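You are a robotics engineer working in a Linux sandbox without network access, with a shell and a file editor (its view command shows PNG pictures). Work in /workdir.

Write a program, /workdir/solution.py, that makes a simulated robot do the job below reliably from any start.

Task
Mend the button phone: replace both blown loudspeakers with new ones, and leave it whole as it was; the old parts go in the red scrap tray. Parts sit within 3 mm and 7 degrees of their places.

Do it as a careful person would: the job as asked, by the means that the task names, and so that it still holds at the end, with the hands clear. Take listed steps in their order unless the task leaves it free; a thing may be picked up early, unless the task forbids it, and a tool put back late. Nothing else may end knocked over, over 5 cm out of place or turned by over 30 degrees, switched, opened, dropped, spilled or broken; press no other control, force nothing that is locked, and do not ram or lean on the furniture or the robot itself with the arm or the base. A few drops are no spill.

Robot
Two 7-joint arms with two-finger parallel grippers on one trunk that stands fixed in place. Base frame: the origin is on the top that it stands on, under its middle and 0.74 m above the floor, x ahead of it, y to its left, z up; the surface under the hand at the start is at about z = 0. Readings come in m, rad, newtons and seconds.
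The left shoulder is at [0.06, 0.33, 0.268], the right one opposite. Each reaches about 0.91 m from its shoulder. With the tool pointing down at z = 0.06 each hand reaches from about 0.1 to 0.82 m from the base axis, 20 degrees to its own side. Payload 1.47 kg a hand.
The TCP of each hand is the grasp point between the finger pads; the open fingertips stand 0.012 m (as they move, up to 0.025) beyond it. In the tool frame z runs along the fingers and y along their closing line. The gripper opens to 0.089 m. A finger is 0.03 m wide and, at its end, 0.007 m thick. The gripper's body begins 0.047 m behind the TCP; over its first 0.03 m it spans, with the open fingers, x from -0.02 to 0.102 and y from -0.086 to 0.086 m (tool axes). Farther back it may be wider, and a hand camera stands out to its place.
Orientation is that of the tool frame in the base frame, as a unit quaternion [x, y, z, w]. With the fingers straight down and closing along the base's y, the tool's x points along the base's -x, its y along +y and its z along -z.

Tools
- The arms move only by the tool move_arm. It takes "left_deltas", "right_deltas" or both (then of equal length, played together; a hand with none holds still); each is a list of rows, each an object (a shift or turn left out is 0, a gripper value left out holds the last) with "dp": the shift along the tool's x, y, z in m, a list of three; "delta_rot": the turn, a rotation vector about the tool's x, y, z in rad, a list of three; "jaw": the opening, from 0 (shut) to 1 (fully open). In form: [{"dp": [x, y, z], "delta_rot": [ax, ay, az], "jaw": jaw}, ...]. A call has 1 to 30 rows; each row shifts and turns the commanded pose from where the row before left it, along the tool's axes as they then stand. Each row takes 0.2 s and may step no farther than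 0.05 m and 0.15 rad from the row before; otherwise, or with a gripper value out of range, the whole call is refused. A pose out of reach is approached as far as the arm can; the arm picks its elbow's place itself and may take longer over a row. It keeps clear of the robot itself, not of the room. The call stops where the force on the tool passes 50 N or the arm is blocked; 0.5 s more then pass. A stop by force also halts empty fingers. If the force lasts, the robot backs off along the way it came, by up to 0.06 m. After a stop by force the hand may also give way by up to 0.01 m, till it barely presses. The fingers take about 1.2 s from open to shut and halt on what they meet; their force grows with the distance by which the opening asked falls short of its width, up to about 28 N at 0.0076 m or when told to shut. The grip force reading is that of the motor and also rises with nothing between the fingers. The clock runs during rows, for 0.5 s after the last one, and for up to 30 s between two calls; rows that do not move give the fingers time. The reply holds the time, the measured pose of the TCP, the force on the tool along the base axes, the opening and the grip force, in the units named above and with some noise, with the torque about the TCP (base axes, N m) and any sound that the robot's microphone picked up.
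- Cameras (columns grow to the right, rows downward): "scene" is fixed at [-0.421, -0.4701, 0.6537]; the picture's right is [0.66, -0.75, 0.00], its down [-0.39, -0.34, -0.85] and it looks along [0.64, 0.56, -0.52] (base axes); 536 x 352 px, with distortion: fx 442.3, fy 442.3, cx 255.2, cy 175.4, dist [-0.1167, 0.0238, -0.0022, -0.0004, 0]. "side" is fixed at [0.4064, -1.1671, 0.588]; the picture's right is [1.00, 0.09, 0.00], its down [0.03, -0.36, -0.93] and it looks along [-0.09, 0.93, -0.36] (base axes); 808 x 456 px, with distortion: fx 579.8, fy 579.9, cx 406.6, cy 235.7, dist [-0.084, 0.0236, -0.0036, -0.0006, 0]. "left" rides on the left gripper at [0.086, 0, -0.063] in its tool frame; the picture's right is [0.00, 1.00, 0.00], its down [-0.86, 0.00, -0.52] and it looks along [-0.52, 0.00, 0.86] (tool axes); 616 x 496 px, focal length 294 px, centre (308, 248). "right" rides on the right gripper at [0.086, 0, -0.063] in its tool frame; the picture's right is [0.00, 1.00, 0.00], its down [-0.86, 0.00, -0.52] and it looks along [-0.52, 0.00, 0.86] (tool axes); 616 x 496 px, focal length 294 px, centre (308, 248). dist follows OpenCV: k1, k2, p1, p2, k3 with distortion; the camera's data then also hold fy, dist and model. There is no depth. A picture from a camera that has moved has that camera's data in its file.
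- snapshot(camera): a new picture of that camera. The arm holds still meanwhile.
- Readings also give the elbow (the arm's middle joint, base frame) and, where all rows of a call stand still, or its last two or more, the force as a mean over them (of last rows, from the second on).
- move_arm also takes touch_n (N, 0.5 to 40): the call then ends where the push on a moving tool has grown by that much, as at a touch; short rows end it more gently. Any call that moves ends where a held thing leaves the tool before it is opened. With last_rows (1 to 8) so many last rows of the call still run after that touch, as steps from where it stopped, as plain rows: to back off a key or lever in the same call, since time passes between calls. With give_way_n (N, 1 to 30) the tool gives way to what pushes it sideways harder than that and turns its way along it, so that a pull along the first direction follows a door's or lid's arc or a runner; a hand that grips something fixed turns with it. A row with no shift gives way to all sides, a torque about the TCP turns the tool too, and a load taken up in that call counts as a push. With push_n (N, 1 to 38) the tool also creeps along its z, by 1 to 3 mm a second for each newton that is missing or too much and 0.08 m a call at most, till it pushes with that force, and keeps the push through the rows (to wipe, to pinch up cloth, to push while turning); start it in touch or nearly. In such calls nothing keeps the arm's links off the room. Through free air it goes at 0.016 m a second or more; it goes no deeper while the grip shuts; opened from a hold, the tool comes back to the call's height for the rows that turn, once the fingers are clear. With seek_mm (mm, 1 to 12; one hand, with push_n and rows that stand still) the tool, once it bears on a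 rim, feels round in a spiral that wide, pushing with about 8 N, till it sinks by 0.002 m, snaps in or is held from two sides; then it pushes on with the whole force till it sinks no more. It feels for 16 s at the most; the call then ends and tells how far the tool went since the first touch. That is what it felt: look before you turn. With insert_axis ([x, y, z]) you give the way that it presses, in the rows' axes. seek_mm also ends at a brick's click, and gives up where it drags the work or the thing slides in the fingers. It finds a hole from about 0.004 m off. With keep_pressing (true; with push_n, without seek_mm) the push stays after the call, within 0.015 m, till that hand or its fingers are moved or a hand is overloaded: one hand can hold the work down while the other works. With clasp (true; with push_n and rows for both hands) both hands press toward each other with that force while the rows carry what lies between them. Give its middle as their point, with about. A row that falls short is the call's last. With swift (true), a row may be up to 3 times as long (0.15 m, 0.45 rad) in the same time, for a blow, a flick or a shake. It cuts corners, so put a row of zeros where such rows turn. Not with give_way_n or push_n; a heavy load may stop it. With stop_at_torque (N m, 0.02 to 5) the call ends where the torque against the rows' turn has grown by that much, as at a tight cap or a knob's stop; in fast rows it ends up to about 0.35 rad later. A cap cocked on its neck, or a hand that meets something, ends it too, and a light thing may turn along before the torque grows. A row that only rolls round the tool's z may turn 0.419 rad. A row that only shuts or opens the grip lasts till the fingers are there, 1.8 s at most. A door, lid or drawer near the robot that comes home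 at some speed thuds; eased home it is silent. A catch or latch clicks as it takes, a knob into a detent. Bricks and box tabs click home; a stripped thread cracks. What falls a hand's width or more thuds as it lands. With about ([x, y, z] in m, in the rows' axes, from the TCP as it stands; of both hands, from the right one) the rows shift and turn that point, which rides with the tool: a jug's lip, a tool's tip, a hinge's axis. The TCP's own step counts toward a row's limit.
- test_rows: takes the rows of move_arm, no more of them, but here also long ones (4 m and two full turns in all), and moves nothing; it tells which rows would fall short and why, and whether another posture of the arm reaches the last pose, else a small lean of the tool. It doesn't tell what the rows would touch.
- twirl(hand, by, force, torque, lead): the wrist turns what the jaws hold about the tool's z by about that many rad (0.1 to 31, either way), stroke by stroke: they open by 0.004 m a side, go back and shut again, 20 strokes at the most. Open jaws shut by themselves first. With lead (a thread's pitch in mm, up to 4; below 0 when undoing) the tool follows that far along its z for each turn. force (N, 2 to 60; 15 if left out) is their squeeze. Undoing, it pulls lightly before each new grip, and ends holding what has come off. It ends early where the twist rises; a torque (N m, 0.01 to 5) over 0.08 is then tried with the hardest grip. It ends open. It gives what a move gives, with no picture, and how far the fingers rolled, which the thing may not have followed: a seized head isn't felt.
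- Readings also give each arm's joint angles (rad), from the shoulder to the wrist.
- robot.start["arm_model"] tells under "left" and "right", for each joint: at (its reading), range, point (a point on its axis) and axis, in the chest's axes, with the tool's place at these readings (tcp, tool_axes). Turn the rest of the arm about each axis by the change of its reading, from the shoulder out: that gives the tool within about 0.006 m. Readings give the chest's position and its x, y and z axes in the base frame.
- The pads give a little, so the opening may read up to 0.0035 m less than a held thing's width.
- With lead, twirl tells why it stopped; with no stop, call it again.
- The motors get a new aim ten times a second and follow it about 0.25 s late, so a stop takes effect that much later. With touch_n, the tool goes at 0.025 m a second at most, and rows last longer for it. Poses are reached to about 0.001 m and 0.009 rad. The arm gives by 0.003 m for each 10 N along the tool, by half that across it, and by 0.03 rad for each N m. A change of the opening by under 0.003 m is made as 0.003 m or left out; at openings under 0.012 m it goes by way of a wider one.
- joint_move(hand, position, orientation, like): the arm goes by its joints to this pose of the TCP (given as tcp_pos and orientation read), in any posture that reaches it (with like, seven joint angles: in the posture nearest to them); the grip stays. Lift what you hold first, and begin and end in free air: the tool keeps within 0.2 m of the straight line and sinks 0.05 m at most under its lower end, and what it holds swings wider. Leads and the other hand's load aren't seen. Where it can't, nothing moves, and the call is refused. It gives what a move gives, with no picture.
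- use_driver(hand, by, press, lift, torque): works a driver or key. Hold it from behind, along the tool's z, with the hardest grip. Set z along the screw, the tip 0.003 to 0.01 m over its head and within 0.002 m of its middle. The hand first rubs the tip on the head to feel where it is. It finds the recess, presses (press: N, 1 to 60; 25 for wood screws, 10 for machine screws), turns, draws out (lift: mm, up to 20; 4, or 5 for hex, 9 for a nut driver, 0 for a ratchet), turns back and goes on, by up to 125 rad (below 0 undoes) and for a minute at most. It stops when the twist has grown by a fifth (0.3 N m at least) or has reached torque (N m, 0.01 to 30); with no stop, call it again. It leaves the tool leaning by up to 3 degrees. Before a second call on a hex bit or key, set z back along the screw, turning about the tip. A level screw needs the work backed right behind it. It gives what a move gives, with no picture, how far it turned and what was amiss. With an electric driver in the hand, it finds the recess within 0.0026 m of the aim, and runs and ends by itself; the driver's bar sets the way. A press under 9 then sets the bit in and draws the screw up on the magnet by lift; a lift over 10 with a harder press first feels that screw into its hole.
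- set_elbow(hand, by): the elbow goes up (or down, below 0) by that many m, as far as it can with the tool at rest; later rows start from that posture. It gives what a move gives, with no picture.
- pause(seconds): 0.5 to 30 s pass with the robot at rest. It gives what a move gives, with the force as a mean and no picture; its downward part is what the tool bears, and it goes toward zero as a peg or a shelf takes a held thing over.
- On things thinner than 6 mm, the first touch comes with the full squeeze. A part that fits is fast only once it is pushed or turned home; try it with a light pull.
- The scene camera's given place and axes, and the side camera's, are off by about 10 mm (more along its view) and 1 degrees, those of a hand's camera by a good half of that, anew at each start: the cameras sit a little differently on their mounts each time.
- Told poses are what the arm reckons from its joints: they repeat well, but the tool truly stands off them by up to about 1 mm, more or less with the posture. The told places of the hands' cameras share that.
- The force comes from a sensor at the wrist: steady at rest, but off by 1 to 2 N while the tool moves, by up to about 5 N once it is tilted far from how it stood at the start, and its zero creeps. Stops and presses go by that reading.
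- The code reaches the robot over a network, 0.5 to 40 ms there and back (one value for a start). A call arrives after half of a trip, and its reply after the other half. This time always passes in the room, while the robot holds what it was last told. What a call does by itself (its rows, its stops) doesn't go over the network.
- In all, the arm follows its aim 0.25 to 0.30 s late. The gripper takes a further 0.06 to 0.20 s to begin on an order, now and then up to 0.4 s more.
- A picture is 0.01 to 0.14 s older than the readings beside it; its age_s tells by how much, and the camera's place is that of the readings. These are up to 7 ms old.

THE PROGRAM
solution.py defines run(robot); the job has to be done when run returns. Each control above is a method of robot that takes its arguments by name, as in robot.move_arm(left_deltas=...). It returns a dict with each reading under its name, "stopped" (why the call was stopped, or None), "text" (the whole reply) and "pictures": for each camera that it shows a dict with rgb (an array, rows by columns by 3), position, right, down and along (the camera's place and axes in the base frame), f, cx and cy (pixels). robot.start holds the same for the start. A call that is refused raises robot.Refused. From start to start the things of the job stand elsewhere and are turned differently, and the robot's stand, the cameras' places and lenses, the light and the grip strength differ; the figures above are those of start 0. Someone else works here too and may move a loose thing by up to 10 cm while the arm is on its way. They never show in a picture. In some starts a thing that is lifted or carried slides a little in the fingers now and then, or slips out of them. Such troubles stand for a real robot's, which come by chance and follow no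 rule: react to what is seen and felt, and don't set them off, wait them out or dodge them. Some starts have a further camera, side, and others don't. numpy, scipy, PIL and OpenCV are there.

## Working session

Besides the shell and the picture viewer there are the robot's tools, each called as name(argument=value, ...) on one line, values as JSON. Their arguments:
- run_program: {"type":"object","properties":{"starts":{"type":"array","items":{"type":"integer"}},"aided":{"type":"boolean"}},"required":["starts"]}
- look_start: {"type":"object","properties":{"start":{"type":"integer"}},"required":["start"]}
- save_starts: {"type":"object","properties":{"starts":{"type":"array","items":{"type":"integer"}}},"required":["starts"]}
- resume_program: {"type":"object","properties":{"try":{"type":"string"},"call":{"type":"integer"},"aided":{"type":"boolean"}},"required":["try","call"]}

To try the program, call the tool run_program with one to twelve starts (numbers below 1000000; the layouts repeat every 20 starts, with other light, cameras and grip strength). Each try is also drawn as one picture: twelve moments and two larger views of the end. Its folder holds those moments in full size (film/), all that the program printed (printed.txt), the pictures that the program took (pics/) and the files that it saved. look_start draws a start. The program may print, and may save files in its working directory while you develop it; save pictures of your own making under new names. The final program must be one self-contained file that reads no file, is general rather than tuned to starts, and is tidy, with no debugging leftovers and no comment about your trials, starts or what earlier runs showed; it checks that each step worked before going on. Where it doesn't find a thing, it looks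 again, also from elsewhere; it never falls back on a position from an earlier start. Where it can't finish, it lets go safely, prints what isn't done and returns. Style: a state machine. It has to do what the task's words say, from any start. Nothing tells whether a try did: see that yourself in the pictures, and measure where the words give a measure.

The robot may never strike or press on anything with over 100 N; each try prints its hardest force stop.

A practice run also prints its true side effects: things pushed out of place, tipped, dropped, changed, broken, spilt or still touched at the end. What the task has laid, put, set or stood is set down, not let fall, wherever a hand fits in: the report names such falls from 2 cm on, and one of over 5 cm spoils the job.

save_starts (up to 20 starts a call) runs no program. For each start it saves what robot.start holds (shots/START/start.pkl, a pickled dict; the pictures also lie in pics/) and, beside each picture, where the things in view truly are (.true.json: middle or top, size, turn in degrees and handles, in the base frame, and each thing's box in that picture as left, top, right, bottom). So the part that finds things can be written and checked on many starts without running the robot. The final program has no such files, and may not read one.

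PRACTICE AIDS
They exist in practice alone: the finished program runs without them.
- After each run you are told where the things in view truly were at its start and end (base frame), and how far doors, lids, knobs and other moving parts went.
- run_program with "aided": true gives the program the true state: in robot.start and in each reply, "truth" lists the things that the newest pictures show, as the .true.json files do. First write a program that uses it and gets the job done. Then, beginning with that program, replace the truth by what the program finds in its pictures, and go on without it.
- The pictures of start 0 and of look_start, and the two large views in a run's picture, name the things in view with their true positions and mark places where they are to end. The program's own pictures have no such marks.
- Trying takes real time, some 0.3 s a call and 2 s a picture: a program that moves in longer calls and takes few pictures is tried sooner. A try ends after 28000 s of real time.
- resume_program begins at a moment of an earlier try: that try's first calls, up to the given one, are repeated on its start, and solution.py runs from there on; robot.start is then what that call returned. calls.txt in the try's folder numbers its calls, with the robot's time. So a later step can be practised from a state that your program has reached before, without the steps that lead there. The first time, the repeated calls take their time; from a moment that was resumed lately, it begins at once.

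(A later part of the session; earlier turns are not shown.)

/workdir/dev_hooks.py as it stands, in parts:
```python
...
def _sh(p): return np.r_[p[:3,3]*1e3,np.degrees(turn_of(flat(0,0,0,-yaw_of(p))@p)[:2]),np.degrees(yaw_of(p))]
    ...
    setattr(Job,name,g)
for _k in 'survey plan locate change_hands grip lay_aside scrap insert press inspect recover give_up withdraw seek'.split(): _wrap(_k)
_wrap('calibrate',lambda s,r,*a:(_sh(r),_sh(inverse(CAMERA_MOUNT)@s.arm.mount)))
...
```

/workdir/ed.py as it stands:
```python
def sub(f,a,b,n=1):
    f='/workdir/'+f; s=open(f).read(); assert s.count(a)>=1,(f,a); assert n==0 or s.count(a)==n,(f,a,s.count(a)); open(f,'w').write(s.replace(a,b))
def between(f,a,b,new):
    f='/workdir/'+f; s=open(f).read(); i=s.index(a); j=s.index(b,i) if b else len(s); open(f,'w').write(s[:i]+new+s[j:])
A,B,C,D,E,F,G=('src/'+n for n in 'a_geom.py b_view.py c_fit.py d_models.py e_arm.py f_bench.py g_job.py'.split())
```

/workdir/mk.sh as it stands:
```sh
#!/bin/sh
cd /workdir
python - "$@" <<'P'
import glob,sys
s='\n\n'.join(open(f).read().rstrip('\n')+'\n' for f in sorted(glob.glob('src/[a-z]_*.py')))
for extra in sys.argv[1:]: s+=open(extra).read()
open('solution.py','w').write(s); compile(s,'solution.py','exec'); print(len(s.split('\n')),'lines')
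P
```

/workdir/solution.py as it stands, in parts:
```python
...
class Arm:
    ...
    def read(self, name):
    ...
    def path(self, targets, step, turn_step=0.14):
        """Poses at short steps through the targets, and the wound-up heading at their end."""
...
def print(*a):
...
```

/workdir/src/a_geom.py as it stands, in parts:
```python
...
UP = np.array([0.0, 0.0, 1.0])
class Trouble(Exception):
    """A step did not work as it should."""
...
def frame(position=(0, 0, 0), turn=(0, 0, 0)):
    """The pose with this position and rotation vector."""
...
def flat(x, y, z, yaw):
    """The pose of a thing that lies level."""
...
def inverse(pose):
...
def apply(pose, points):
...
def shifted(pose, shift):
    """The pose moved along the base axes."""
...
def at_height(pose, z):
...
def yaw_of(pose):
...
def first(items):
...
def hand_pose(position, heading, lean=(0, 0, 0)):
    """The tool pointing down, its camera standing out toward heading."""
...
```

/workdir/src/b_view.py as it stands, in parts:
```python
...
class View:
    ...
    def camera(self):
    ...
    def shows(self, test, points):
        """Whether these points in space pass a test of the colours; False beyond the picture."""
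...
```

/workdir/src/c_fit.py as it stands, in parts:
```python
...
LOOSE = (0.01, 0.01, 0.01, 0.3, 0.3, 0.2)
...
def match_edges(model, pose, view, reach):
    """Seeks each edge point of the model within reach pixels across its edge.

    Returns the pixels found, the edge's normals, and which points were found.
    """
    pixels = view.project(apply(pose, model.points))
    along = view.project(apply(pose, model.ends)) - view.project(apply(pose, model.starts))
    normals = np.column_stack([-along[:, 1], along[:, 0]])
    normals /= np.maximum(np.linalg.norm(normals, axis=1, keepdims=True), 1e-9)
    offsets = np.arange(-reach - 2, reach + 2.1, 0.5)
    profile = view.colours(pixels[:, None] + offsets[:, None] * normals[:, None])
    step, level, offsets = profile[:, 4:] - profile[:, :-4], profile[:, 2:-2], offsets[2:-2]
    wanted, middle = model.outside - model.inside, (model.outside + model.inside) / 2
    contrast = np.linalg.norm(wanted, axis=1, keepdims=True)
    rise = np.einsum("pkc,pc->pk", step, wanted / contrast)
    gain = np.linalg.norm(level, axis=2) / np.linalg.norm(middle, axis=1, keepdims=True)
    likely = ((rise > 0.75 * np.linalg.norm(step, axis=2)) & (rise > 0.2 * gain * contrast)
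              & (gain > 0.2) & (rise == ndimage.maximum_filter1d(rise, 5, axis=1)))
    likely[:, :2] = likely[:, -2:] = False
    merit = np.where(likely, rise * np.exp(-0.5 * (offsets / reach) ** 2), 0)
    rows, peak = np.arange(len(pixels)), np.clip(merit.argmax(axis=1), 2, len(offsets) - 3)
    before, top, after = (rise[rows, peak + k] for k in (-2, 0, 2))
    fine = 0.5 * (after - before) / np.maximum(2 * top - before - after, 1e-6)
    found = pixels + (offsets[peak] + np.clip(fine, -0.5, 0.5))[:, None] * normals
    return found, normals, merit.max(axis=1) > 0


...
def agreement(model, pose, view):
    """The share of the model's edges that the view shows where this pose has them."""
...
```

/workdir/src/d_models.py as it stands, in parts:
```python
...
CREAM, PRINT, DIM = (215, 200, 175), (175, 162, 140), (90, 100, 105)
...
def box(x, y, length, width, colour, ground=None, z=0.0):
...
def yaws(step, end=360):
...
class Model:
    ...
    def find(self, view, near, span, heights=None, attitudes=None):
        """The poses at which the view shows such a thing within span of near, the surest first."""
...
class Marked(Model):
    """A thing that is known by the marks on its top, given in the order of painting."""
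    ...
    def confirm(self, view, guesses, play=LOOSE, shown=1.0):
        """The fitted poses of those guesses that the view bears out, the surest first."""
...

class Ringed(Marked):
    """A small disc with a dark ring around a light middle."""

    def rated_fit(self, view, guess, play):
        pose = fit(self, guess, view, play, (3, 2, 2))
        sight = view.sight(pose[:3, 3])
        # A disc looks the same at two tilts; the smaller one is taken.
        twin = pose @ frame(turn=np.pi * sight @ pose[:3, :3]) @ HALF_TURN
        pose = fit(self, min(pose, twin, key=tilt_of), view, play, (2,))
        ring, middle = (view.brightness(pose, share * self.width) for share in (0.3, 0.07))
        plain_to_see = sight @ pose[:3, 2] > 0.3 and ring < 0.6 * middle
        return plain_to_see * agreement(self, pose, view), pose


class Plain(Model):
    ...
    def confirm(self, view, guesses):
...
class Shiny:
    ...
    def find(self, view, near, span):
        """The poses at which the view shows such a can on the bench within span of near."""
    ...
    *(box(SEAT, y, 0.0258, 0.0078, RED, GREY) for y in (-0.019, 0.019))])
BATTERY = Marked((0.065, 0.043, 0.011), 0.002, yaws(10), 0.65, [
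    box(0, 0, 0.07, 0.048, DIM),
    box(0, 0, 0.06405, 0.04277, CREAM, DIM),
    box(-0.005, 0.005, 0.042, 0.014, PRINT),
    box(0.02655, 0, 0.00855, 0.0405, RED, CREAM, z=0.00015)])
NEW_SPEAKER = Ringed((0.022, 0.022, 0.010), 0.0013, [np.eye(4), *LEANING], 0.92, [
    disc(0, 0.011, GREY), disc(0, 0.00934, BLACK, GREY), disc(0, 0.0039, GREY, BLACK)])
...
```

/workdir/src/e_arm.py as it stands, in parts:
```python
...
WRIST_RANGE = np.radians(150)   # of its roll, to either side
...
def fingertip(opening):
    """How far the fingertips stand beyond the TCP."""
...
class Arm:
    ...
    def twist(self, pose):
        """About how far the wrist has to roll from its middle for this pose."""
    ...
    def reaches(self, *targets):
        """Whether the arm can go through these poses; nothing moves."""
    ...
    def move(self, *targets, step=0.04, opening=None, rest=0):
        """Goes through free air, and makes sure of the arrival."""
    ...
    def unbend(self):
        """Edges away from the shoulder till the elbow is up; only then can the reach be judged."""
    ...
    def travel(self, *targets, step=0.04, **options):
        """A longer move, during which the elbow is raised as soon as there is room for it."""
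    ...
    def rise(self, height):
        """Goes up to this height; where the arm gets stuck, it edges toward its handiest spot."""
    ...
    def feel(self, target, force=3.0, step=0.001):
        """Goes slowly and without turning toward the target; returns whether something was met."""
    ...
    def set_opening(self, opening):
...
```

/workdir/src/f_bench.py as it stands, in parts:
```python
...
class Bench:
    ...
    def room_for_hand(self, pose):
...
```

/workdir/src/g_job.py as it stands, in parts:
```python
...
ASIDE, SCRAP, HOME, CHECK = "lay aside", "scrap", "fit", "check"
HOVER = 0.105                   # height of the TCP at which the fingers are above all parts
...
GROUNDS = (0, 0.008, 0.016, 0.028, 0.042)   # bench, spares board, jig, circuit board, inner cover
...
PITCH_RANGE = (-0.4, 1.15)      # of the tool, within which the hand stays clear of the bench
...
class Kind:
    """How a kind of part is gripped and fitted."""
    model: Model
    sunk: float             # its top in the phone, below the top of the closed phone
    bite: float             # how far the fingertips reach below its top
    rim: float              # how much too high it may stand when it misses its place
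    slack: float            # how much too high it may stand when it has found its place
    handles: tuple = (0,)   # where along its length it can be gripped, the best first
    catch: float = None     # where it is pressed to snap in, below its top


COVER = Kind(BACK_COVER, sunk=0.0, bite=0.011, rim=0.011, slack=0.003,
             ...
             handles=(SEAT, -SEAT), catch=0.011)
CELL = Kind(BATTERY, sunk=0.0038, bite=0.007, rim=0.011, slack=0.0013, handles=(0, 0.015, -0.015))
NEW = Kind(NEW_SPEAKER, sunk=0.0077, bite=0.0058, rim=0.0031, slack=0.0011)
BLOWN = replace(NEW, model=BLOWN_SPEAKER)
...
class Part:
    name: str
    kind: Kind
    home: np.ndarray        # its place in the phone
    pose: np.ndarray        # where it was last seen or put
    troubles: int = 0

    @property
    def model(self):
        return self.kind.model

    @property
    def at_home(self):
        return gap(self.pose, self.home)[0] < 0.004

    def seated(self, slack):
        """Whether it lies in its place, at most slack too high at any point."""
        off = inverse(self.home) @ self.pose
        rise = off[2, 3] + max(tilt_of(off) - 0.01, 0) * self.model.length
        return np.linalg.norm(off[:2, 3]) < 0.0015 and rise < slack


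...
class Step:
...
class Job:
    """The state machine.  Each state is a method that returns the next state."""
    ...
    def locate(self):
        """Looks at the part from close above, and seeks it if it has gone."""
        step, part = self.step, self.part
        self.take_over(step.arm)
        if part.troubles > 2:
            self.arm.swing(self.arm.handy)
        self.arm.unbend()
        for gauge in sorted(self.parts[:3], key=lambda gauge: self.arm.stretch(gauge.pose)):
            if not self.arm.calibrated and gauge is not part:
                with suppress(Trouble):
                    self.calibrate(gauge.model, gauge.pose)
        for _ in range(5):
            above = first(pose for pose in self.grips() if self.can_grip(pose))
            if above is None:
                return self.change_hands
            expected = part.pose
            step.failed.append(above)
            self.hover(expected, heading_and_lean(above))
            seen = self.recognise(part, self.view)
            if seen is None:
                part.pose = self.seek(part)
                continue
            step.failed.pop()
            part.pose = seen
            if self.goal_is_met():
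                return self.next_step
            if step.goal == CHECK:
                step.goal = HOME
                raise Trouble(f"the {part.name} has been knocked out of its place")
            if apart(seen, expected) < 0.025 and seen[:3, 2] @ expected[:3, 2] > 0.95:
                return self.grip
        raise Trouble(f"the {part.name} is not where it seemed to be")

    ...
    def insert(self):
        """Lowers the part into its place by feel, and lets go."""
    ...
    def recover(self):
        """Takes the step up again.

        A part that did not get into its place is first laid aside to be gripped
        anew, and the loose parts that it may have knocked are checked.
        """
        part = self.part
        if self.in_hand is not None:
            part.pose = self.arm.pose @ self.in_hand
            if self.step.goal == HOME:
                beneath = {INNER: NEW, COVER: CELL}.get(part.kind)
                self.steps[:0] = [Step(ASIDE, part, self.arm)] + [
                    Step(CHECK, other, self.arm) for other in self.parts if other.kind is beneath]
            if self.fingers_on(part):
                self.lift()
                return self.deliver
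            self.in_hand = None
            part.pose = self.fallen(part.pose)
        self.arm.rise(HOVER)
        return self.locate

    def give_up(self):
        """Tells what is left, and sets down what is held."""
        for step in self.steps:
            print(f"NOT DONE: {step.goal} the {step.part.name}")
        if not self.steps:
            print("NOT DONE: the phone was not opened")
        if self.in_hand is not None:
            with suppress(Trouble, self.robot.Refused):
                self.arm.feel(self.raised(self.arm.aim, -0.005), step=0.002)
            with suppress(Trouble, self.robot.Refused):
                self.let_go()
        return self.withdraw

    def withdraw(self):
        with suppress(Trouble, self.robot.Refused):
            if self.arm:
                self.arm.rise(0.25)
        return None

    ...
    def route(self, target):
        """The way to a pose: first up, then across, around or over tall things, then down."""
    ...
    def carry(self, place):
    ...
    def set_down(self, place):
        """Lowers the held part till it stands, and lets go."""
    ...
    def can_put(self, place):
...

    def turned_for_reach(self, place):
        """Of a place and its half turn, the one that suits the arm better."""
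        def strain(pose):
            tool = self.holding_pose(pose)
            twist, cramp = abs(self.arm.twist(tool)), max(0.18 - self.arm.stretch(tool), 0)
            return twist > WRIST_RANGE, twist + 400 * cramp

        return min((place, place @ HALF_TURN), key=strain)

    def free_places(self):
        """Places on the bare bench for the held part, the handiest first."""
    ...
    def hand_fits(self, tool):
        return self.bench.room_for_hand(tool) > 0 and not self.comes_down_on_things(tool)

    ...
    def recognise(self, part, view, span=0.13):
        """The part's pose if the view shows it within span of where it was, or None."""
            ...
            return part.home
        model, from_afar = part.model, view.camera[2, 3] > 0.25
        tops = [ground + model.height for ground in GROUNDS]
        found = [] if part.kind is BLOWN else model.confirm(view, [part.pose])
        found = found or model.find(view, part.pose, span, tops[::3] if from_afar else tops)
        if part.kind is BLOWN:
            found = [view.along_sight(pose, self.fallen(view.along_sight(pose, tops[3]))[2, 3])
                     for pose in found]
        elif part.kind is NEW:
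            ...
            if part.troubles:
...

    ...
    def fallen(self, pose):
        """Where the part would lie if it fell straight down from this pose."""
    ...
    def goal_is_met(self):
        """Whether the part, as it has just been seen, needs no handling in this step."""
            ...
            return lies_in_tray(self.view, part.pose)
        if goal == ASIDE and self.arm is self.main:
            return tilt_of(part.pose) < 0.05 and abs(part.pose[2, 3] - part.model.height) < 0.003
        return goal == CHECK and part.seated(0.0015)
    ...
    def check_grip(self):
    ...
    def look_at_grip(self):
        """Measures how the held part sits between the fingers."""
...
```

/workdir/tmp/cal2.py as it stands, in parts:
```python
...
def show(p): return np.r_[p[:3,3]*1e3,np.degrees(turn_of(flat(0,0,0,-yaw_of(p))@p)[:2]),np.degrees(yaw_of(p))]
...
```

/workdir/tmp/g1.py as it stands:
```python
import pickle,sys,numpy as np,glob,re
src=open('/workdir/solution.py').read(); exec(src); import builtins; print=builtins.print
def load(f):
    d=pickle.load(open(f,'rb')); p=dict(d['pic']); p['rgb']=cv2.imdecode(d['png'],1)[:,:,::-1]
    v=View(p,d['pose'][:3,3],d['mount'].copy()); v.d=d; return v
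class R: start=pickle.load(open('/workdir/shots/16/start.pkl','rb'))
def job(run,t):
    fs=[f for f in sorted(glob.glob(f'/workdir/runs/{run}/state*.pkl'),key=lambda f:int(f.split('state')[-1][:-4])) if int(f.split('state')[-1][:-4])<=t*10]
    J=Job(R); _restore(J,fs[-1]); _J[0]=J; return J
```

View /workdir/tmp/a.png

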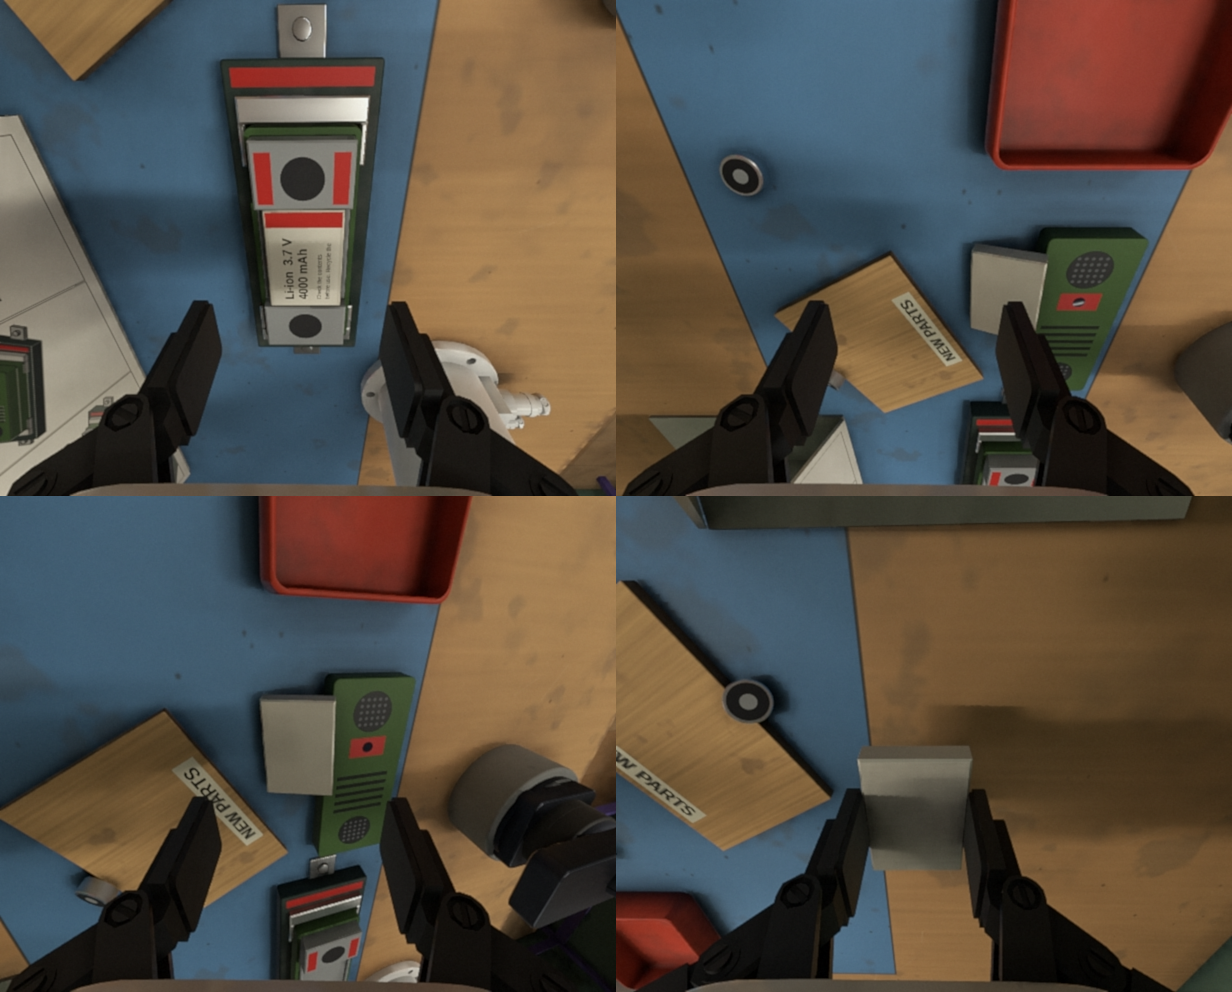

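```bash
cd /workdir; cat > tmp/s2.py <<'EOF'
import glob,re,collections,os
C=collections.defaultdict(list); runs=0; slipruns=0
for f in sorted(glob.glob('/workdir/runs/0[123]*/log.txt')):
    L=open(f).read().split('\n')
    if not L[0].startswith('0s survey') or not any('truth' for l in L): continue
    sol=open(os.path.dirname(f)+'/solution.py').read() if os.path.exists(os.path.dirname(f)+'/solution.py') else ''
    made='made-up' in sol or 'DROP' in sol
    runs+=not made; had=False
    for i,l in enumerate(L):
        if l.startswith('trouble') and ('left the tool' in l or 'slipped' in l):
            name=re.sub(r'^\d+s recover ','',L[i+1]).rsplit(' ',1)[0]
            for m in L[i+1:i+40]:
                if 'look v' in m and '([' in m:
                    t=re.findall(r'\(\[([^\]]*)\], [-\d.]+, (\d+)\)',m); C[name+(' (made up)' if made else '')].append((f.split('/')[3],[int(x[1]) for x in t])); had=True; break
    slipruns+=had and not made
print(runs,slipruns)
for k,v in C.items(): print(k,len(v),[(r[:3]+r[9:] if max(t)>40 else '',max(t)) for r,t in v])
EOF
python tmp/s2.py | sed "s/('', \([0-9]*\))/\1/g"; cat exp2.py | head -50
```

```text
77 16
back cover 2 [0, 0]
new loudspeaker 2 [('01913', 90), ('02646', 180)]
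blown loudspeaker (made up) 10 [0, 0, 0, 0, ('0239', 90), ('0239', 90), 28, 0, 0, ('02517', 90)]
new loudspeaker (made up) 9 [('02310', 180), 31, 0, 0, 14, 0, 0, 11, ('0239', 90)]
battery (made up) 8 [0, 0, 0, 0, 0, 0, 0, 0]
inner cover (made up) 8 [0, 0, 0, 0, 0, 0, 0, 0]
back cover (made up) 5 [0, 0, 0, 0, 0]
inner cover 4 [0, ('02943', 57), 25, 0]
blown loudspeaker 4 [0, 0, 0, 0]
battery 6 [0, 0, 0, 0, ('036116', 156), 0]

# ---- experiment: let a part go in the air (a made-up slip), then carry on with the job
DROPS={}
_deliver=Job.deliver
def _drop(self):
    key=(self.step.goal,self.part.name); todo=DROPS.get(key)
    if not todo: return _deliver(self)
    where,pitch=todo.pop(0); arm=self.arm
    if where=='free':
        place=first(p for p in self.free_places()[2:] if self.can_put(p)); self.carry(place)
    elif where=='home': self.carry(self.turned_for_reach(self.part.home) if self.part.model.round else self.part.home)
    if pitch:
        t=self.raised(hand_pose(arm.aim[:3,3],heading_and_lean(arm.aim)[0],(0,pitch,0)),.04)
        if arm.reaches(t): arm.move(t,rest=1)
    print('DROP',key,where,pitch); a=arm.aim
    arm.set_opening(arm.opening+.008); arm.set_opening(0); self.check_grip(); raise Trouble('still held')
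Job.deliver=_drop
def _plan_for(k):
    N,Bl='new loudspeaker','blown loudspeaker'
    return [{(SCRAP,Bl):[('free',1.0),('here',0)],(HOME,N):[('free',1.1),('home',0),('free',.9)]},
            {(ASIDE,'battery'):[('here',0)],(HOME,'inner cover'):[('home',0)],(HOME,'battery'):[('home',0)],(HOME,'back cover'):[('home',0)]},
            {(ASIDE,'inner cover'):[('here',0)],(ASIDE,'back cover'):[('free',.3)],(HOME,'battery'):[('free',.4)],(HOME,'inner cover'):[('free',.4)],(SCRAP,Bl):[('free',1.1)]}][k]
```

```bash
cd /workdir; grep -v touch_n runs/029_start43/log.txt | grep -B6 -A14 "left the tool" | sed -e 's/array(//g; s/  */ /g; s/\[ /[/g' | cut -c1-170 | head -60; python - <<'EOF'
import pickle,cv2,numpy as np,re
L=open('/workdir/runs/029_start43/log.txt').read()
ns=[int(n) for n in re.findall(r'look v(\d+) \[\(\[[^\]]*\], [-\d.]+, 5\d\)',L)]
print(ns)
ims=[cv2.imdecode(pickle.load(open(f'/workdir/runs/029_start43/v{n:03d}.pkl','rb'))['png'],1) for n in ns[:2]]
cv2.imwrite('/workdir/tmp/a.png',np.hstack(ims))
EOF
```

```text
 set_elbow 108.3 None [-0.2 0.4 0.6 -0.1 -0. -0.1]
 look v016 [([0.064, -0.136, 0.051], 45.0, 4)]
 look_at_grip [-49. 0.3 -18. -0.1 -4.1 -0.2]
trouble: the inner cover found no level ground to stand on
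115s recover inner cover right
116s lay_aside inner cover right
 119.3 row 11 (right hand): the held thing left the tool; the commanded pose is now the measured one [120.7 14.7 84.5] [-0.2, -0.2, 0.1] 0.0032
trouble: the right hand did not arrive (stopped in row 11 (right hand): the held thing left the tool; the commanded pose is now the measured one)
119s recover inner cover right
120s locate inner cover right
 look v017 [([0.064, -0.029, 0.025], 59.0, 57)]
 recognise None
127s seek inner cover right
 look v018 [([0.064, -0.029, 0.025], 59.0, 57)]
 recognise None
 look v019 [([0.064, -0.029, 0.025], 59.0, 57)]
 recognise None
 look v020 [([0.064, -0.029, 0.025], 59.0, 57)]
 recognise ([68.5, -32.4, 30.9, 4.4, -2.9, 56.9]), '', '')
 no reach right [42.3 -74.6 42.9] 57 0.09
 no reach right [42.3 -74.6 42.9] -123 0.09
 166.8 ["right hand out of reach, approached as far as the arm can: row 27 (row 27: the arm would meet the robot's body; short by 0.003 m and 0.0 rad)"] [71.4 -38.2 102. 
[17, 18, 19, 20, 21, 22]
```

View /workdir/tmp/a.png

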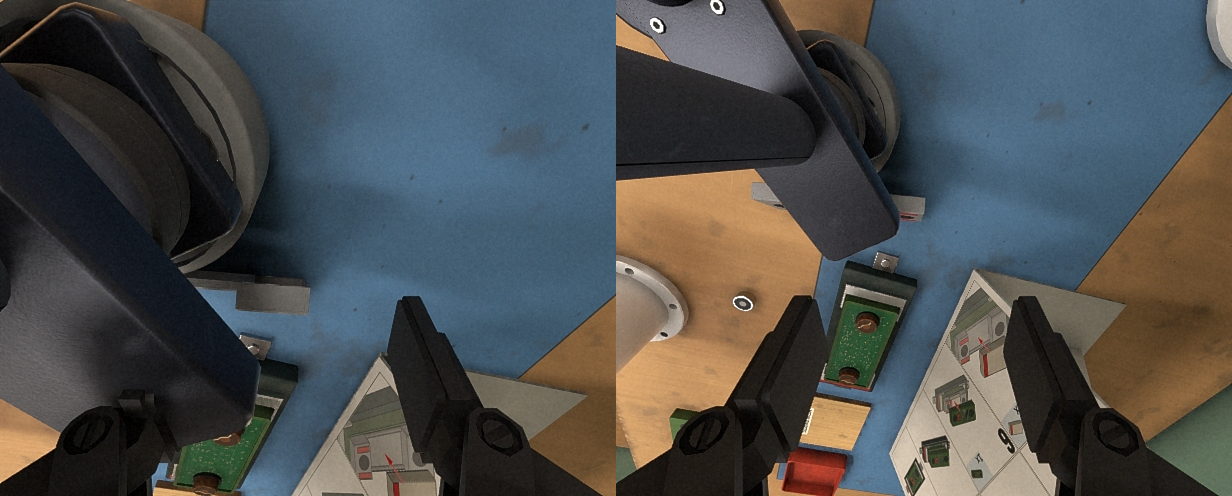

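```bash
cd /workdir; cp -r src old/src_036; python - <<'EOF'
from ed import *
sub(C,'(gain > 0.2)','(gain > 0.12)')
sub(D,'''class Ringed(Marked):''','''class Labelled(Marked):
    """A thing whose outline fits either way up, so that its last mark, in red, has to show."""

    def __init__(self, size, grain, attitudes, sureness, marks):
        super().__init__(size, grain, attitudes, sureness, marks)
        self.label = (marks[-1].outline + marks[-1].outline.mean(axis=0)) / 2

    def rated_fit(self, view, guess, play):
        share, pose = super().rated_fit(view, guess, play)
        return share * (view.shows(is_red, apply(pose, self.label)).mean() > 0.3), pose


class Ringed(Marked):''')
sub(D,'BATTERY = Marked(','BATTERY = Labelled(')
sub(D,'''NEW_SPEAKER = Ringed''','''BATTERY_BACK = Marked(BATTERY.size, 0.002, yaws(10, 180), 0.75, [
    box(0, 0, 0.075, 0.053, DIM), box(0, 0, 0.06405, 0.04277, CREAM, DIM)])
NEW_SPEAKER = Ringed''')
sub(G,'''    catch: float = None     # where it is pressed to snap in, below its top
''','''    catch: float = None     # where it is pressed to snap in, below its top
    back: Model = None      # how it looks when it has fallen on its face
''')
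sub(G,'''CELL = Kind(BATTERY, sunk=0.0038, bite=0.007, rim=0.011, slack=0.0013, handles=(0, 0.015, -0.015))''','''CELL = Kind(BATTERY, sunk=0.0038, bite=0.007, rim=0.011, slack=0.0013,
            handles=(0, 0.015, -0.015), back=BATTERY_BACK)''')
sub(G,'''    troubles: int = 0

    @property
    def model(self):
        return self.kind.model
''','''    troubles: int = 0
    face_down: bool = False     # its pose is then that of its back

    @property
    def model(self):
        return self.kind.back if self.face_down else self.kind.model
''')
sub(G,'''            part.pose = seen
            if self.goal_is_met():
''','''            part.pose = seen
            if part.face_down and step.goal != ASIDE:
                self.steps.insert(0, Step(ASIDE, part, self.arm))
                raise Trouble(f"the {part.name} lies face down")
            if self.goal_is_met():
''')
sub(G,'''        self.arm.unbend()
        place = first(pose for pose in self.free_places() if self.can_put(pose))
        if place is None:
            raise Trouble(f"there is no room for the {self.part.name}")
        self.carry(place)
        self.look_at_grip()
        self.set_down(place)
        return self.next_step
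''','''        part = self.part
        self.arm.unbend()
        place = first(pose for pose in self.free_places()
                      if self.can_put(pose) and (not part.face_down or self.quarter_turns(pose)))
        if place is None:
            raise Trouble(f"there is no room for the {part.name}")
        self.carry(place)
        self.look_at_grip()
        self.set_down(place)
        return self.turn_over if part.face_down else self.next_step

    def turn_over(self):
        """Turns a part that lies face down by two quarter turns; in between it stands on end."""
        part, arm = self.part, self.arm
        poses = self.quarter_turns(part.pose)
        if poses is None:
            raise Trouble(f"the {part.name} cannot be turned where it lies")
        arm.travel(*self.route(poses[0]), opening=part.model.width + 0.012)
        for start, end in (poses[:2], poses[2:]):
            arm.move(start, step=0.02)
            arm.set_opening(0)
            self.in_hand = inverse(start) @ part.pose
            self.check_grip()
            arm.move(shifted(start, 0.04 * UP), shifted(end, 0.04 * UP), shifted(end, 0.005 * UP),
                     step=0.02)
            arm.feel(shifted(end, -0.006 * UP))
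            self.check_grip()
            arm.set_opening(part.model.width + 0.012)
            part.pose, self.in_hand = end @ self.in_hand, None
        part.pose = self.fallen(part.pose)
        arm.rise(HOVER)
        return self.locate
''')
sub(G,'''    def turned_for_reach(self''','''    def quarter_turns(self, place):
        """The tool's poses at the start and the end of both turns at this place, or None."""
        model, handle = self.part.model, max(self.part.kind.handles)
        quarter = frame(turn=(0, -np.pi / 2, 0))
        for heading in (yaw_of(place), yaw_of(place) + np.pi):
            lying = flat(*place[:2, 3], model.height / 2, heading)
            standing = at_height(lying, model.length / 2) @ quarter
            start, end = (
                hand_pose(apply(at_height(lying, 0.0015), (along + 0.007, 0, 0)), heading, (0, pitch, 0))
                @ frame((np.copysign(0.015, pitch), 0, -fingertip(model.width)))
                for along, pitch in zip((handle, -handle), PITCH_RANGE))
            poses = [start, standing @ inverse(lying) @ start,
                     standing @ inverse(lying @ quarter @ quarter) @ end, end]
            if (abs(self.arm.twist(start)) < WRIST_RANGE and all(map(self.hand_fits, poses))
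                    and self.arm.reaches(*self.route(start), *poses[1:])):
                return poses
        return None

    def turned_for_reach(self''')
sub(G,'self.bench.room_for_hand(tool) > 0 and','self.bench.room_for_hand(tool) > 0.015 and')
sub(G,'''        model, from_afar = part.model, view.camera[2, 3] > 0.25
        tops = [ground + model.height for ground in GROUNDS]
        found = [] if part.kind is BLOWN else model.confirm(view, [part.pose])
        found = found or model.find(view, part.pose, span, tops[::3] if from_afar else tops)
        if part.kind is BLOWN:
''','''        model, from_afar = part.kind.model, view.camera[2, 3] > 0.25
        tops = [ground + model.height for ground in GROUNDS]
        found = [] if part.kind is BLOWN else model.confirm(view, [part.pose])
        found = found or model.find(view, part.pose, span, tops[::3] if from_afar else tops)
        part.face_down = bool(part.kind.back and part.troubles and not found)
        if part.face_down:
            found = part.model.find(view, part.pose, span, tops[:3])
        elif part.kind is BLOWN:
''')
sub(G,'''        if goal == ASIDE and self.arm is self.main:
''','''        if goal == ASIDE and self.arm is self.main and not part.face_down:
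''')
sub('dev_hooks.py',"lay_aside scrap","lay_aside turn_over scrap")
EOF
./mk.sh dev_hooks.py; cat > tmp/t1.py <<'EOF'
exec(open('/workdir/tmp/g1.py').read())
import time
J=job('036_start116',70); P=J.parts[1]; P.troubles=1
P.pose=flat(0.2596,-0.1065,0.011,-np.pi/2)
for n in range(15,26):
    v=load(f'/workdir/runs/036_start116/v{n:03d}.pkl'); t=time.time()
    r=Job.recognise(J,P,v,0.6 if v.camera[2,3]>0.2 else 0.13)
    print(n,round(v.camera[2,3],2),P.face_down,None if r is None else (_sh(r),round(agreement(P.model,r,v),2)),round(time.time()-t,1))
EOF
cd tmp && python t1.py; rm -f log.txt; cd ..; cat > tmp/t2.py <<'EOF'
# regression: battery tops and survey speakers in saved looks
exec(open('/workdir/tmp/g1.py').read())
import random
bad=0;n=0;low=[]
for f in sorted(glob.glob('/workdir/runs/03[156]*/v*.pkl')):
    d=pickle.load(open(f,'rb'))
    if d['part']!='battery' or d['pose'][2,3]>0.15: continue
    t=[t for t in d['truth'] if 'battery' in t['name'] and 'centre' in t]
    if not t or t[0]['tilt']>10: continue
    v=load(f); c=t[0]['centre']; g=flat(c[0],c[1],c[2]+0.0055,np.radians(t[0]['yaw']))
    s,p=BATTERY.rated_fit(v,g,LOOSE); n+=1
    low.append((round(v.shows(is_red,apply(p,BATTERY.label)).mean(),2),round(s,2),f[14:]))
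print(n,sorted(low)[:4],sorted(low,key=lambda x:x[1])[:4])
EOF
python tmp/t2.py
```

```text
1881 lines
    recognise None
15 0.16 True None 2.7
    recognise (array([206.7, -79.7,  28.1,  23.7,   3.2,  94.1]), '', '')
16 0.27 True (array([206.7, -79.7,  28.1,  23.7,   3.2,  94.1]), np.float64(0.97)) 7.8
    recognise (array([206. , -76.1,  18.7,  23.7,  -0.4,  93.1]), '', '')
17 0.15 True (array([206. , -76.1,  18.7,  23.7,  -0.4,  93.1]), np.float64(0.98)) 3.2
    recognise (array([206.3, -77. ,  20.6,  23.5,   0.4,  93.7]), '', '')
18 0.25 True (array([206.3, -77. ,  20.6,  23.5,   0.4,  93.7]), np.float64(1.0)) 13.0
    recognise (array([207.8, -79.9,  30.3,  23.8,   3.6,  94.1]), '', '')
19 0.38 True (array([207.8, -79.9,  30.3,  23.8,   3.6,  94.1]), np.float64(0.99)) 8.2
    recognise (array([177.7, 148.8,  46.9,  -0.3,   4.4,  90.1]), '', '')
20 0.23 True (array([177.7, 148.8,  46.9,  -0.3,   4.4,  90.1]), np.float64(0.81)) 13.2
    recognise (array([177.7, 148.3,  50.3,   0.2,   4.2,  90.1]), '', '')
21 0.27 True (array([177.7, 148.3,  50.3,   0.2,   4.2,  90.1]), np.float64(0.82)) 7.8
    recognise (array([176.9, 133.2,  95.8,   0.4,  12.2,  90.3]), '', '')
22 0.4 True (array([176.9, 133.2,  95.8,   0.4,  12.2,  90.3]), np.float64(0.84)) 8.0
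    recognise (array([206.8, -68. ,  32.3,  21.5,  -2.6,  92.9]), '', '')
23 0.46 True (array([206.8, -68. ,  32.3,  21.5,  -2.6,  92.9]), np.float64(1.0)) 9.0
    recognise (array([206.7, -76.6,  29.7,  19.2,   3.5,  94.3]), '', '')
24 0.46 True (array([206.7, -76.6,  29.7,  19.2,   3.5,  94.3]), np.float64(1.0)) 7.8
    recognise (array([206. , -75.8,  19. ,  24. ,  -0.3,  93.4]), '', '')
25 0.17 True (array([206. , -75.8,  19. ,  24. ,  -0.3,  93.4]), np.float64(0.99)) 2.8
109 [(np.float64(0.96), np.float64(0.8), '035_start103/v037.pkl'), (np.float64(1.0), np.float64(0.62), '031_start83/v013.pkl'), (np.float64(1.0), np.float64(0.63), '031_start63/v038.pkl'), (np.float64(1.0), np.float64(0.63), '036_start123/v013.pkl')] [(np.float64(1.0), np.float64(0.62), '031_start83/v013.pkl'), (np.float64(1.0), np.float64(0.63), '031_start63/v038.pkl'), (np.float64(1.0), np.float64(0.63), '036_start123/v013.pkl'), (np.float64(1.0), np.float64(0.65), '035_start73/v014.pkl')]
```

```bash
cd /workdir; python - <<'EOF'
from ed import *
sub(D,'yaws(10, 180), 0.75, [','yaws(10, 180), 0.9, [')
sub(D,'0.002, yaws(10), 0.65, [','0.002, yaws(10), 0.55, [')
EOF
cat > tmp/f1.py <<'EOF'

# experiment: turn parts face down on purpose
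FLIP=['battery']
_la=Job.lay_aside
def _flip(self):
    if self.part.name in FLIP:
        FLIP.remove(self.part.name); self.part.face_down=True; self.part.troubles+=1
    return _la(self)
Job.lay_aside=_flip
_ns2=Job.next_step
def _stop(self):
    name=self.part.name; r=_ns2(self)
    return None if name=='battery' else r
Job.next_step=_stop
EOF
./mk.sh dev_hooks.py tmp/f1.py
```

```text
1895 lines
```

run_program(starts=[0,16,3,10], aided=true)

```text
start 0: the program ran to its end; ended at 95 s after 251 calls; force stops 0; side effects: none; picture: runs/037_start0/film.png
truly, at the start (base frame, m): new loudspeaker middle [0.077, -0.058, 0.005], turned 178.0 degrees; new loudspeaker middle [0.397, 0.078, 0.005], turned 174.0 degrees; button phone body middle [0.275, 0.16, 0.024], turned -90.0 degrees; green back cover middle [0.275, 0.16, 0.038], turned -90.0 degrees; red scrap tray top [0.275, -0.225, 0.004], turned -90.0 degrees; spares board middle [0.275, -0.06, 0.004], turned -90.0 degrees; button phone leaflet middle [0.638, 0.102, 0.133], turned -96.0 degrees; red scrap tray middle [0.275, -0.225, 0.013], turned -90.0 degrees
truly, at the end (base frame, m): new loudspeaker middle [0.077, -0.058, 0.005], turned 178.0 degrees; new loudspeaker middle [0.397, 0.078, 0.005], turned 174.0 degrees; thick phone battery middle [0.275, 0.16, 0.036], turned -90.0 degrees; button phone body middle [0.275, 0.16, 0.024], turned -90.0 degrees; grey inner cover middle [0.275, 0.16, 0.035], turned -90.0 degrees; green back cover middle [0.176, 0.141, 0.008], turned -90.0 degrees; red scrap tray top [0.275, -0.225, 0.004], turned -90.0 degrees; spares board middle [0.275, -0.06, 0.004], turned -90.0 degrees; button phone leaflet middle [0.638, 0.102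, 0.133], turned -96.0 degrees
real 265s; done 1; ['trouble: there is no room for the battery', 'trouble: there is no room for the battery', 'trouble: there is no room for the battery', 'trouble: there is no room for the battery', 'trouble: there is no room for the battery', 'trouble: there is no room for the battery', 'trouble: there is no room for the battery', 'trouble: there is no room for the battery', 'trouble: there is no room for the battery', 'trouble: there is no room for the battery', 'trouble: there is no room for the battery', 'NOT DONE: lay aside the battery']

start 16: the program ran to its end; ended at 106 s after 263 calls; force stops 0; side effects: none; picture: runs/037_start16/film.png
truly, at the start (base frame, m): new loudspeaker middle [0.333, 0.015, 0.01], turned -157.0 degrees; new loudspeaker middle [0.353, -0.153, 0.005], turned 105.0 degrees; button phone body middle [0.175, 0.16, 0.024], turned -90.0 degrees; green back cover middle [0.175, 0.16, 0.038], turned -90.0 degrees; red scrap tray top [0.175, -0.225, 0.004], turned -90.0 degrees; button phone leaflet middle [0.426, 0.297, 0.133], turned -89.0 degrees; spares board middle [0.286, -0.017, 0.004], turned -60.0 degrees; red scrap tray middle [0.175, -0.225, 0.013], turned -90.0 degrees
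truly, at the end (base frame, m): new loudspeaker middle [0.333, 0.015, 0.01], turned -157.0 degrees; new loudspeaker middle [0.353, -0.153, 0.005], turned 105.0 degrees; thick phone battery middle [0.175, 0.16, 0.036], turned -89.0 degrees; button phone body middle [0.175, 0.16, 0.024], turned -90.0 degrees; grey inner cover middle [0.175, 0.16, 0.035], turned -90.0 degrees; green back cover middle [0.155, -0.048, 0.008], turned -90.0 degrees; red scrap tray top [0.175, -0.225, 0.004], turned -90.0 degrees; spares board middle [0.286, -0.017, 0.004], turned -60.0 degrees; button phone leaflet middle [0.426, 0.297, 0.133], turned -89.0 degrees; mug middle [0.59, -0.46, 0.048], turned 50.0 degrees
real 324s; done 1; ['trouble: there is no room for the battery', 'trouble: there is no room for the battery', 'trouble: there is no room for the battery', 'trouble: there is no room for the battery', 'trouble: there is no room for the battery', 'trouble: there is no room for the battery', 'trouble: there is no room for the battery', 'trouble: there is no room for the battery', 'trouble: there is no room for the battery', 'trouble: there is no room for the battery', 'trouble: there is no room for the battery', 'NOT DONE: lay aside the battery']

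start 3: the program ran to its end; ended at 114 s after 248 calls; force stops 0; side effects: none; picture: runs/037_start3/film.png
truly, at the start (base frame, m): new loudspeaker middle [0.119, -0.209, 0.005], turned 42.0 degrees; new loudspeaker middle [0.332, -0.394, 0.005], turned -124.0 degrees; button phone body middle [0.223, -0.117, 0.024], turned -45.0 degrees; green back cover middle [0.223, -0.117, 0.038], turned -45.0 degrees; red scrap tray top [0.495, -0.389, 0.004], turned -45.0 degrees; button phone leaflet middle [0.413, -0.024, 0.133], turned -42.0 degrees; spares board middle [0.378, -0.272, 0.004], turned -45.0 degrees; red scrap tray middle [0.495, -0.389, 0.013], turned -45.0 degrees
truly, at the end (base frame, m): new loudspeaker middle [0.119, -0.209, 0.005], turned 42.0 degrees; new loudspeaker middle [0.332, -0.394, 0.005], turned -124.0 degrees; thick phone battery middle [0.223, -0.117, 0.036], turned -45.0 degrees; button phone body middle [0.223, -0.117, 0.024], turned -45.0 degrees; grey inner cover middle [0.223, -0.117, 0.035], turned -45.0 degrees; green back cover middle [0.32, -0.488, 0.008], turned -45.0 degrees; red scrap tray top [0.495, -0.389, 0.004], turned -45.0 degrees; button phone leaflet middle [0.413, -0.024, 0.133], turned -42.0 degrees; spares board middle [0.378, -0.272, 0.004], turned -45.0 degrees
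real 348s; done 1; ['trouble: there is no room for the battery', 'trouble: there is no room for the battery', 'trouble: there is no room for the battery', 'trouble: there is no room for the battery', 'trouble: there is no room for the battery', 'trouble: there is no room for the battery', 'trouble: there is no room for the battery', 'trouble: there is no room for the battery', 'trouble: there is no room for the battery', 'trouble: there is no room for the battery', 'trouble: there is no room for the battery', 'NOT DONE: lay aside the battery']

start 10: the program ran to its end; ended at 192 s after 143 calls; force stops 0; side effects: none; picture: runs/037_start10/film.png
truly, at the start (base frame, m): new loudspeaker middle [0.186, 0.137, 0.005], turned -75.0 degrees; new loudspeaker middle [0.151, 0.094, 0.005], turned 78.0 degrees; button phone body middle [0.275, 0.16, 0.024], turned -90.0 degrees; green back cover middle [0.275, 0.16, 0.038], turned -90.0 degrees; red scrap tray top [0.275, -0.225, 0.004], turned -90.0 degrees; button phone leaflet middle [0.511, 0.062, 0.133], turned -97.0 degrees; spares board middle [0.275, -0.06, 0.004], turned -90.0 degrees; red scrap tray middle [0.275, -0.225, 0.013], turned -90.0 degrees
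truly, at the end (base frame, m): new loudspeaker middle [0.186, 0.137, 0.005], turned -75.0 degrees; new loudspeaker middle [0.151, 0.094, 0.005], turned 78.0 degrees; thick phone battery middle [0.352, 0.523, 0.006], turned 90.0 degrees; button phone body middle [0.275, 0.16, 0.024], turned -90.0 degrees; grey inner cover middle [0.275, 0.16, 0.035], turned -90.0 degrees; green back cover middle [0.3, 0.367, 0.008], turned -90.0 degrees; red scrap tray top [0.275, -0.225, 0.004], turned -90.0 degrees; mug middle [0.69, -0.46, 0.048], turned 50.0 degrees
real 447s; done 2; []
```

```bash
cd /workdir; for s in 0 16 3; do sed -n '/lay_aside battery/,/trouble/p' runs/037_start$s/log.txt | head -24 | grep -c "no reach";  sed -n '/lay_aside battery/,/trouble/p' runs/037_start$s/log.txt | head -8 | cut -c1-100; done; sed -n '/lay_aside battery/,$p' runs/037_start10/log.txt | cut -c1-170 | sed -e 's/array(//g; s/  */ /g; s/\[ /[/g' | head -70
```

```text
0
71s lay_aside battery left
trouble: there is no room for the battery
73s lay_aside battery left
trouble: there is no room for the battery
75s lay_aside battery left
trouble: there is no room for the battery
76s lay_aside battery left
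trouble: there is no room for the battery
8
82s lay_aside battery left
      no reach left [ 432.1 -171.9   25. ] 90 1.15
trouble: there is no room for the battery
83s lay_aside battery left
      no reach left [ 432.1 -171.9   25. ] 90 1.15
trouble: there is no room for the battery
85s lay_aside battery left
      no reach left [ 432.1 -171.9   25. ] 90 1.15
15
86s lay_aside battery right
      no reach right [275.8 280.2 115. ] 135 0.0
      no reach right [504.2 144.2 115. ] 45 0.0
      no reach right [472.2 172.2 115. ] 45 0.0
trouble: there is no room for the battery
88s lay_aside battery right
      no reach right [275.8 280.2 115. ] 135 0.0
      no reach right [504.2 144.2 115. ] 45 0.0
80s lay_aside battery left
 no reach left [227.9 499.9 25. ] -90 1.15
 detour [[275. , 160.7, 76.1]), [302.2, 353.8, 76.1]), [252. , 508.3, 76.1]), [252. , 508.3, 75.8])]
 look v014 [([0.252, 0.508, 0.055], -90.0, 0)]
 look_at_grip [-0.8 -0.2 -17.7 -0.3 0.7 0.2]
 set_elbow 86.2 None [-0.2 -0.2 0.2 0. 0. 0.1]
 90.3 {'touch_n': 4} [252.1 507.4 32.7] [0.0, 0.0, -0.5] 0.0432
 92.3 {'touch_n': 3.0} row 7 (left hand): touch [252.9 507. 27.1] [-0.1, -0.2, 1.0] 0.0432
 set_down [252. 508. 11. 0. 0. -89.8]
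95s turn_over battery left
 set_elbow 96.3 None [-0.3 -0.4 -0.1 -0.1 0.1 0. ]
 107.3 {'touch_n': 3.0} row 10 (left hand): touch [252.2 532.1 48.4] [-0.2, 0.2, 0.1] 0.0432
 119.1 {'touch_n': 3.0} row 7 (left hand): touch [252.3 531.9 25.4] [-0.3, 0.3, 0.0] 0.0428
121s locate battery left
 no reach left [252. 508. 28.1] 90 0.0
 look v015 
 recognise ([252.4, 507.5, 9.7, -0.3, -0.5, 90.4]), '', '')
125s grip battery left
 135.2 {'touch_n': 4} [252.4 507.9 27.5] [0.0, 0.1, 0.2] 0.0551
140s lay_aside battery left
 set_elbow 141.0 None [0.1 -0.1 0.6 0. -0. 0.1]
 look v016 [([0.352, 0.525, 0.055], -90.0, 180)]
 look_at_grip [-1.7 -0.4 -20.1 0.4 -2.5 -0.3]
 152.8 {'touch_n': 4} [352.5 521. 34.9] [0.1, 0.1, -0.7] 0.0428
 155.3 {'touch_n': 3.0} row 10 (left hand): touch [352.4 521.4 28.7] [-0.3, 0.2, 0.6] 0.0428
 set_down [352. 524. 11. 0. 0. -89.8]
158s turn_over battery left
 169.3 {'touch_n': 3.0} row 11 (left hand): touch [352.1 547.8 48.1] [-0.5, 0.0, -0.1] 0.0428
 181.1 {'touch_n': 3.0} row 8 (left hand): touch [351.5 548.1 25.3] [-0.3, 0.0, -0.1] 0.0428
183s locate battery left
 look v017 [([0.352, 0.523, 0.006], 90.0, 0)]
 recognise ([352. , 523.6, 10.6, 0.4, -0.2, 90.5]), '', '')
done: lay aside the battery
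```

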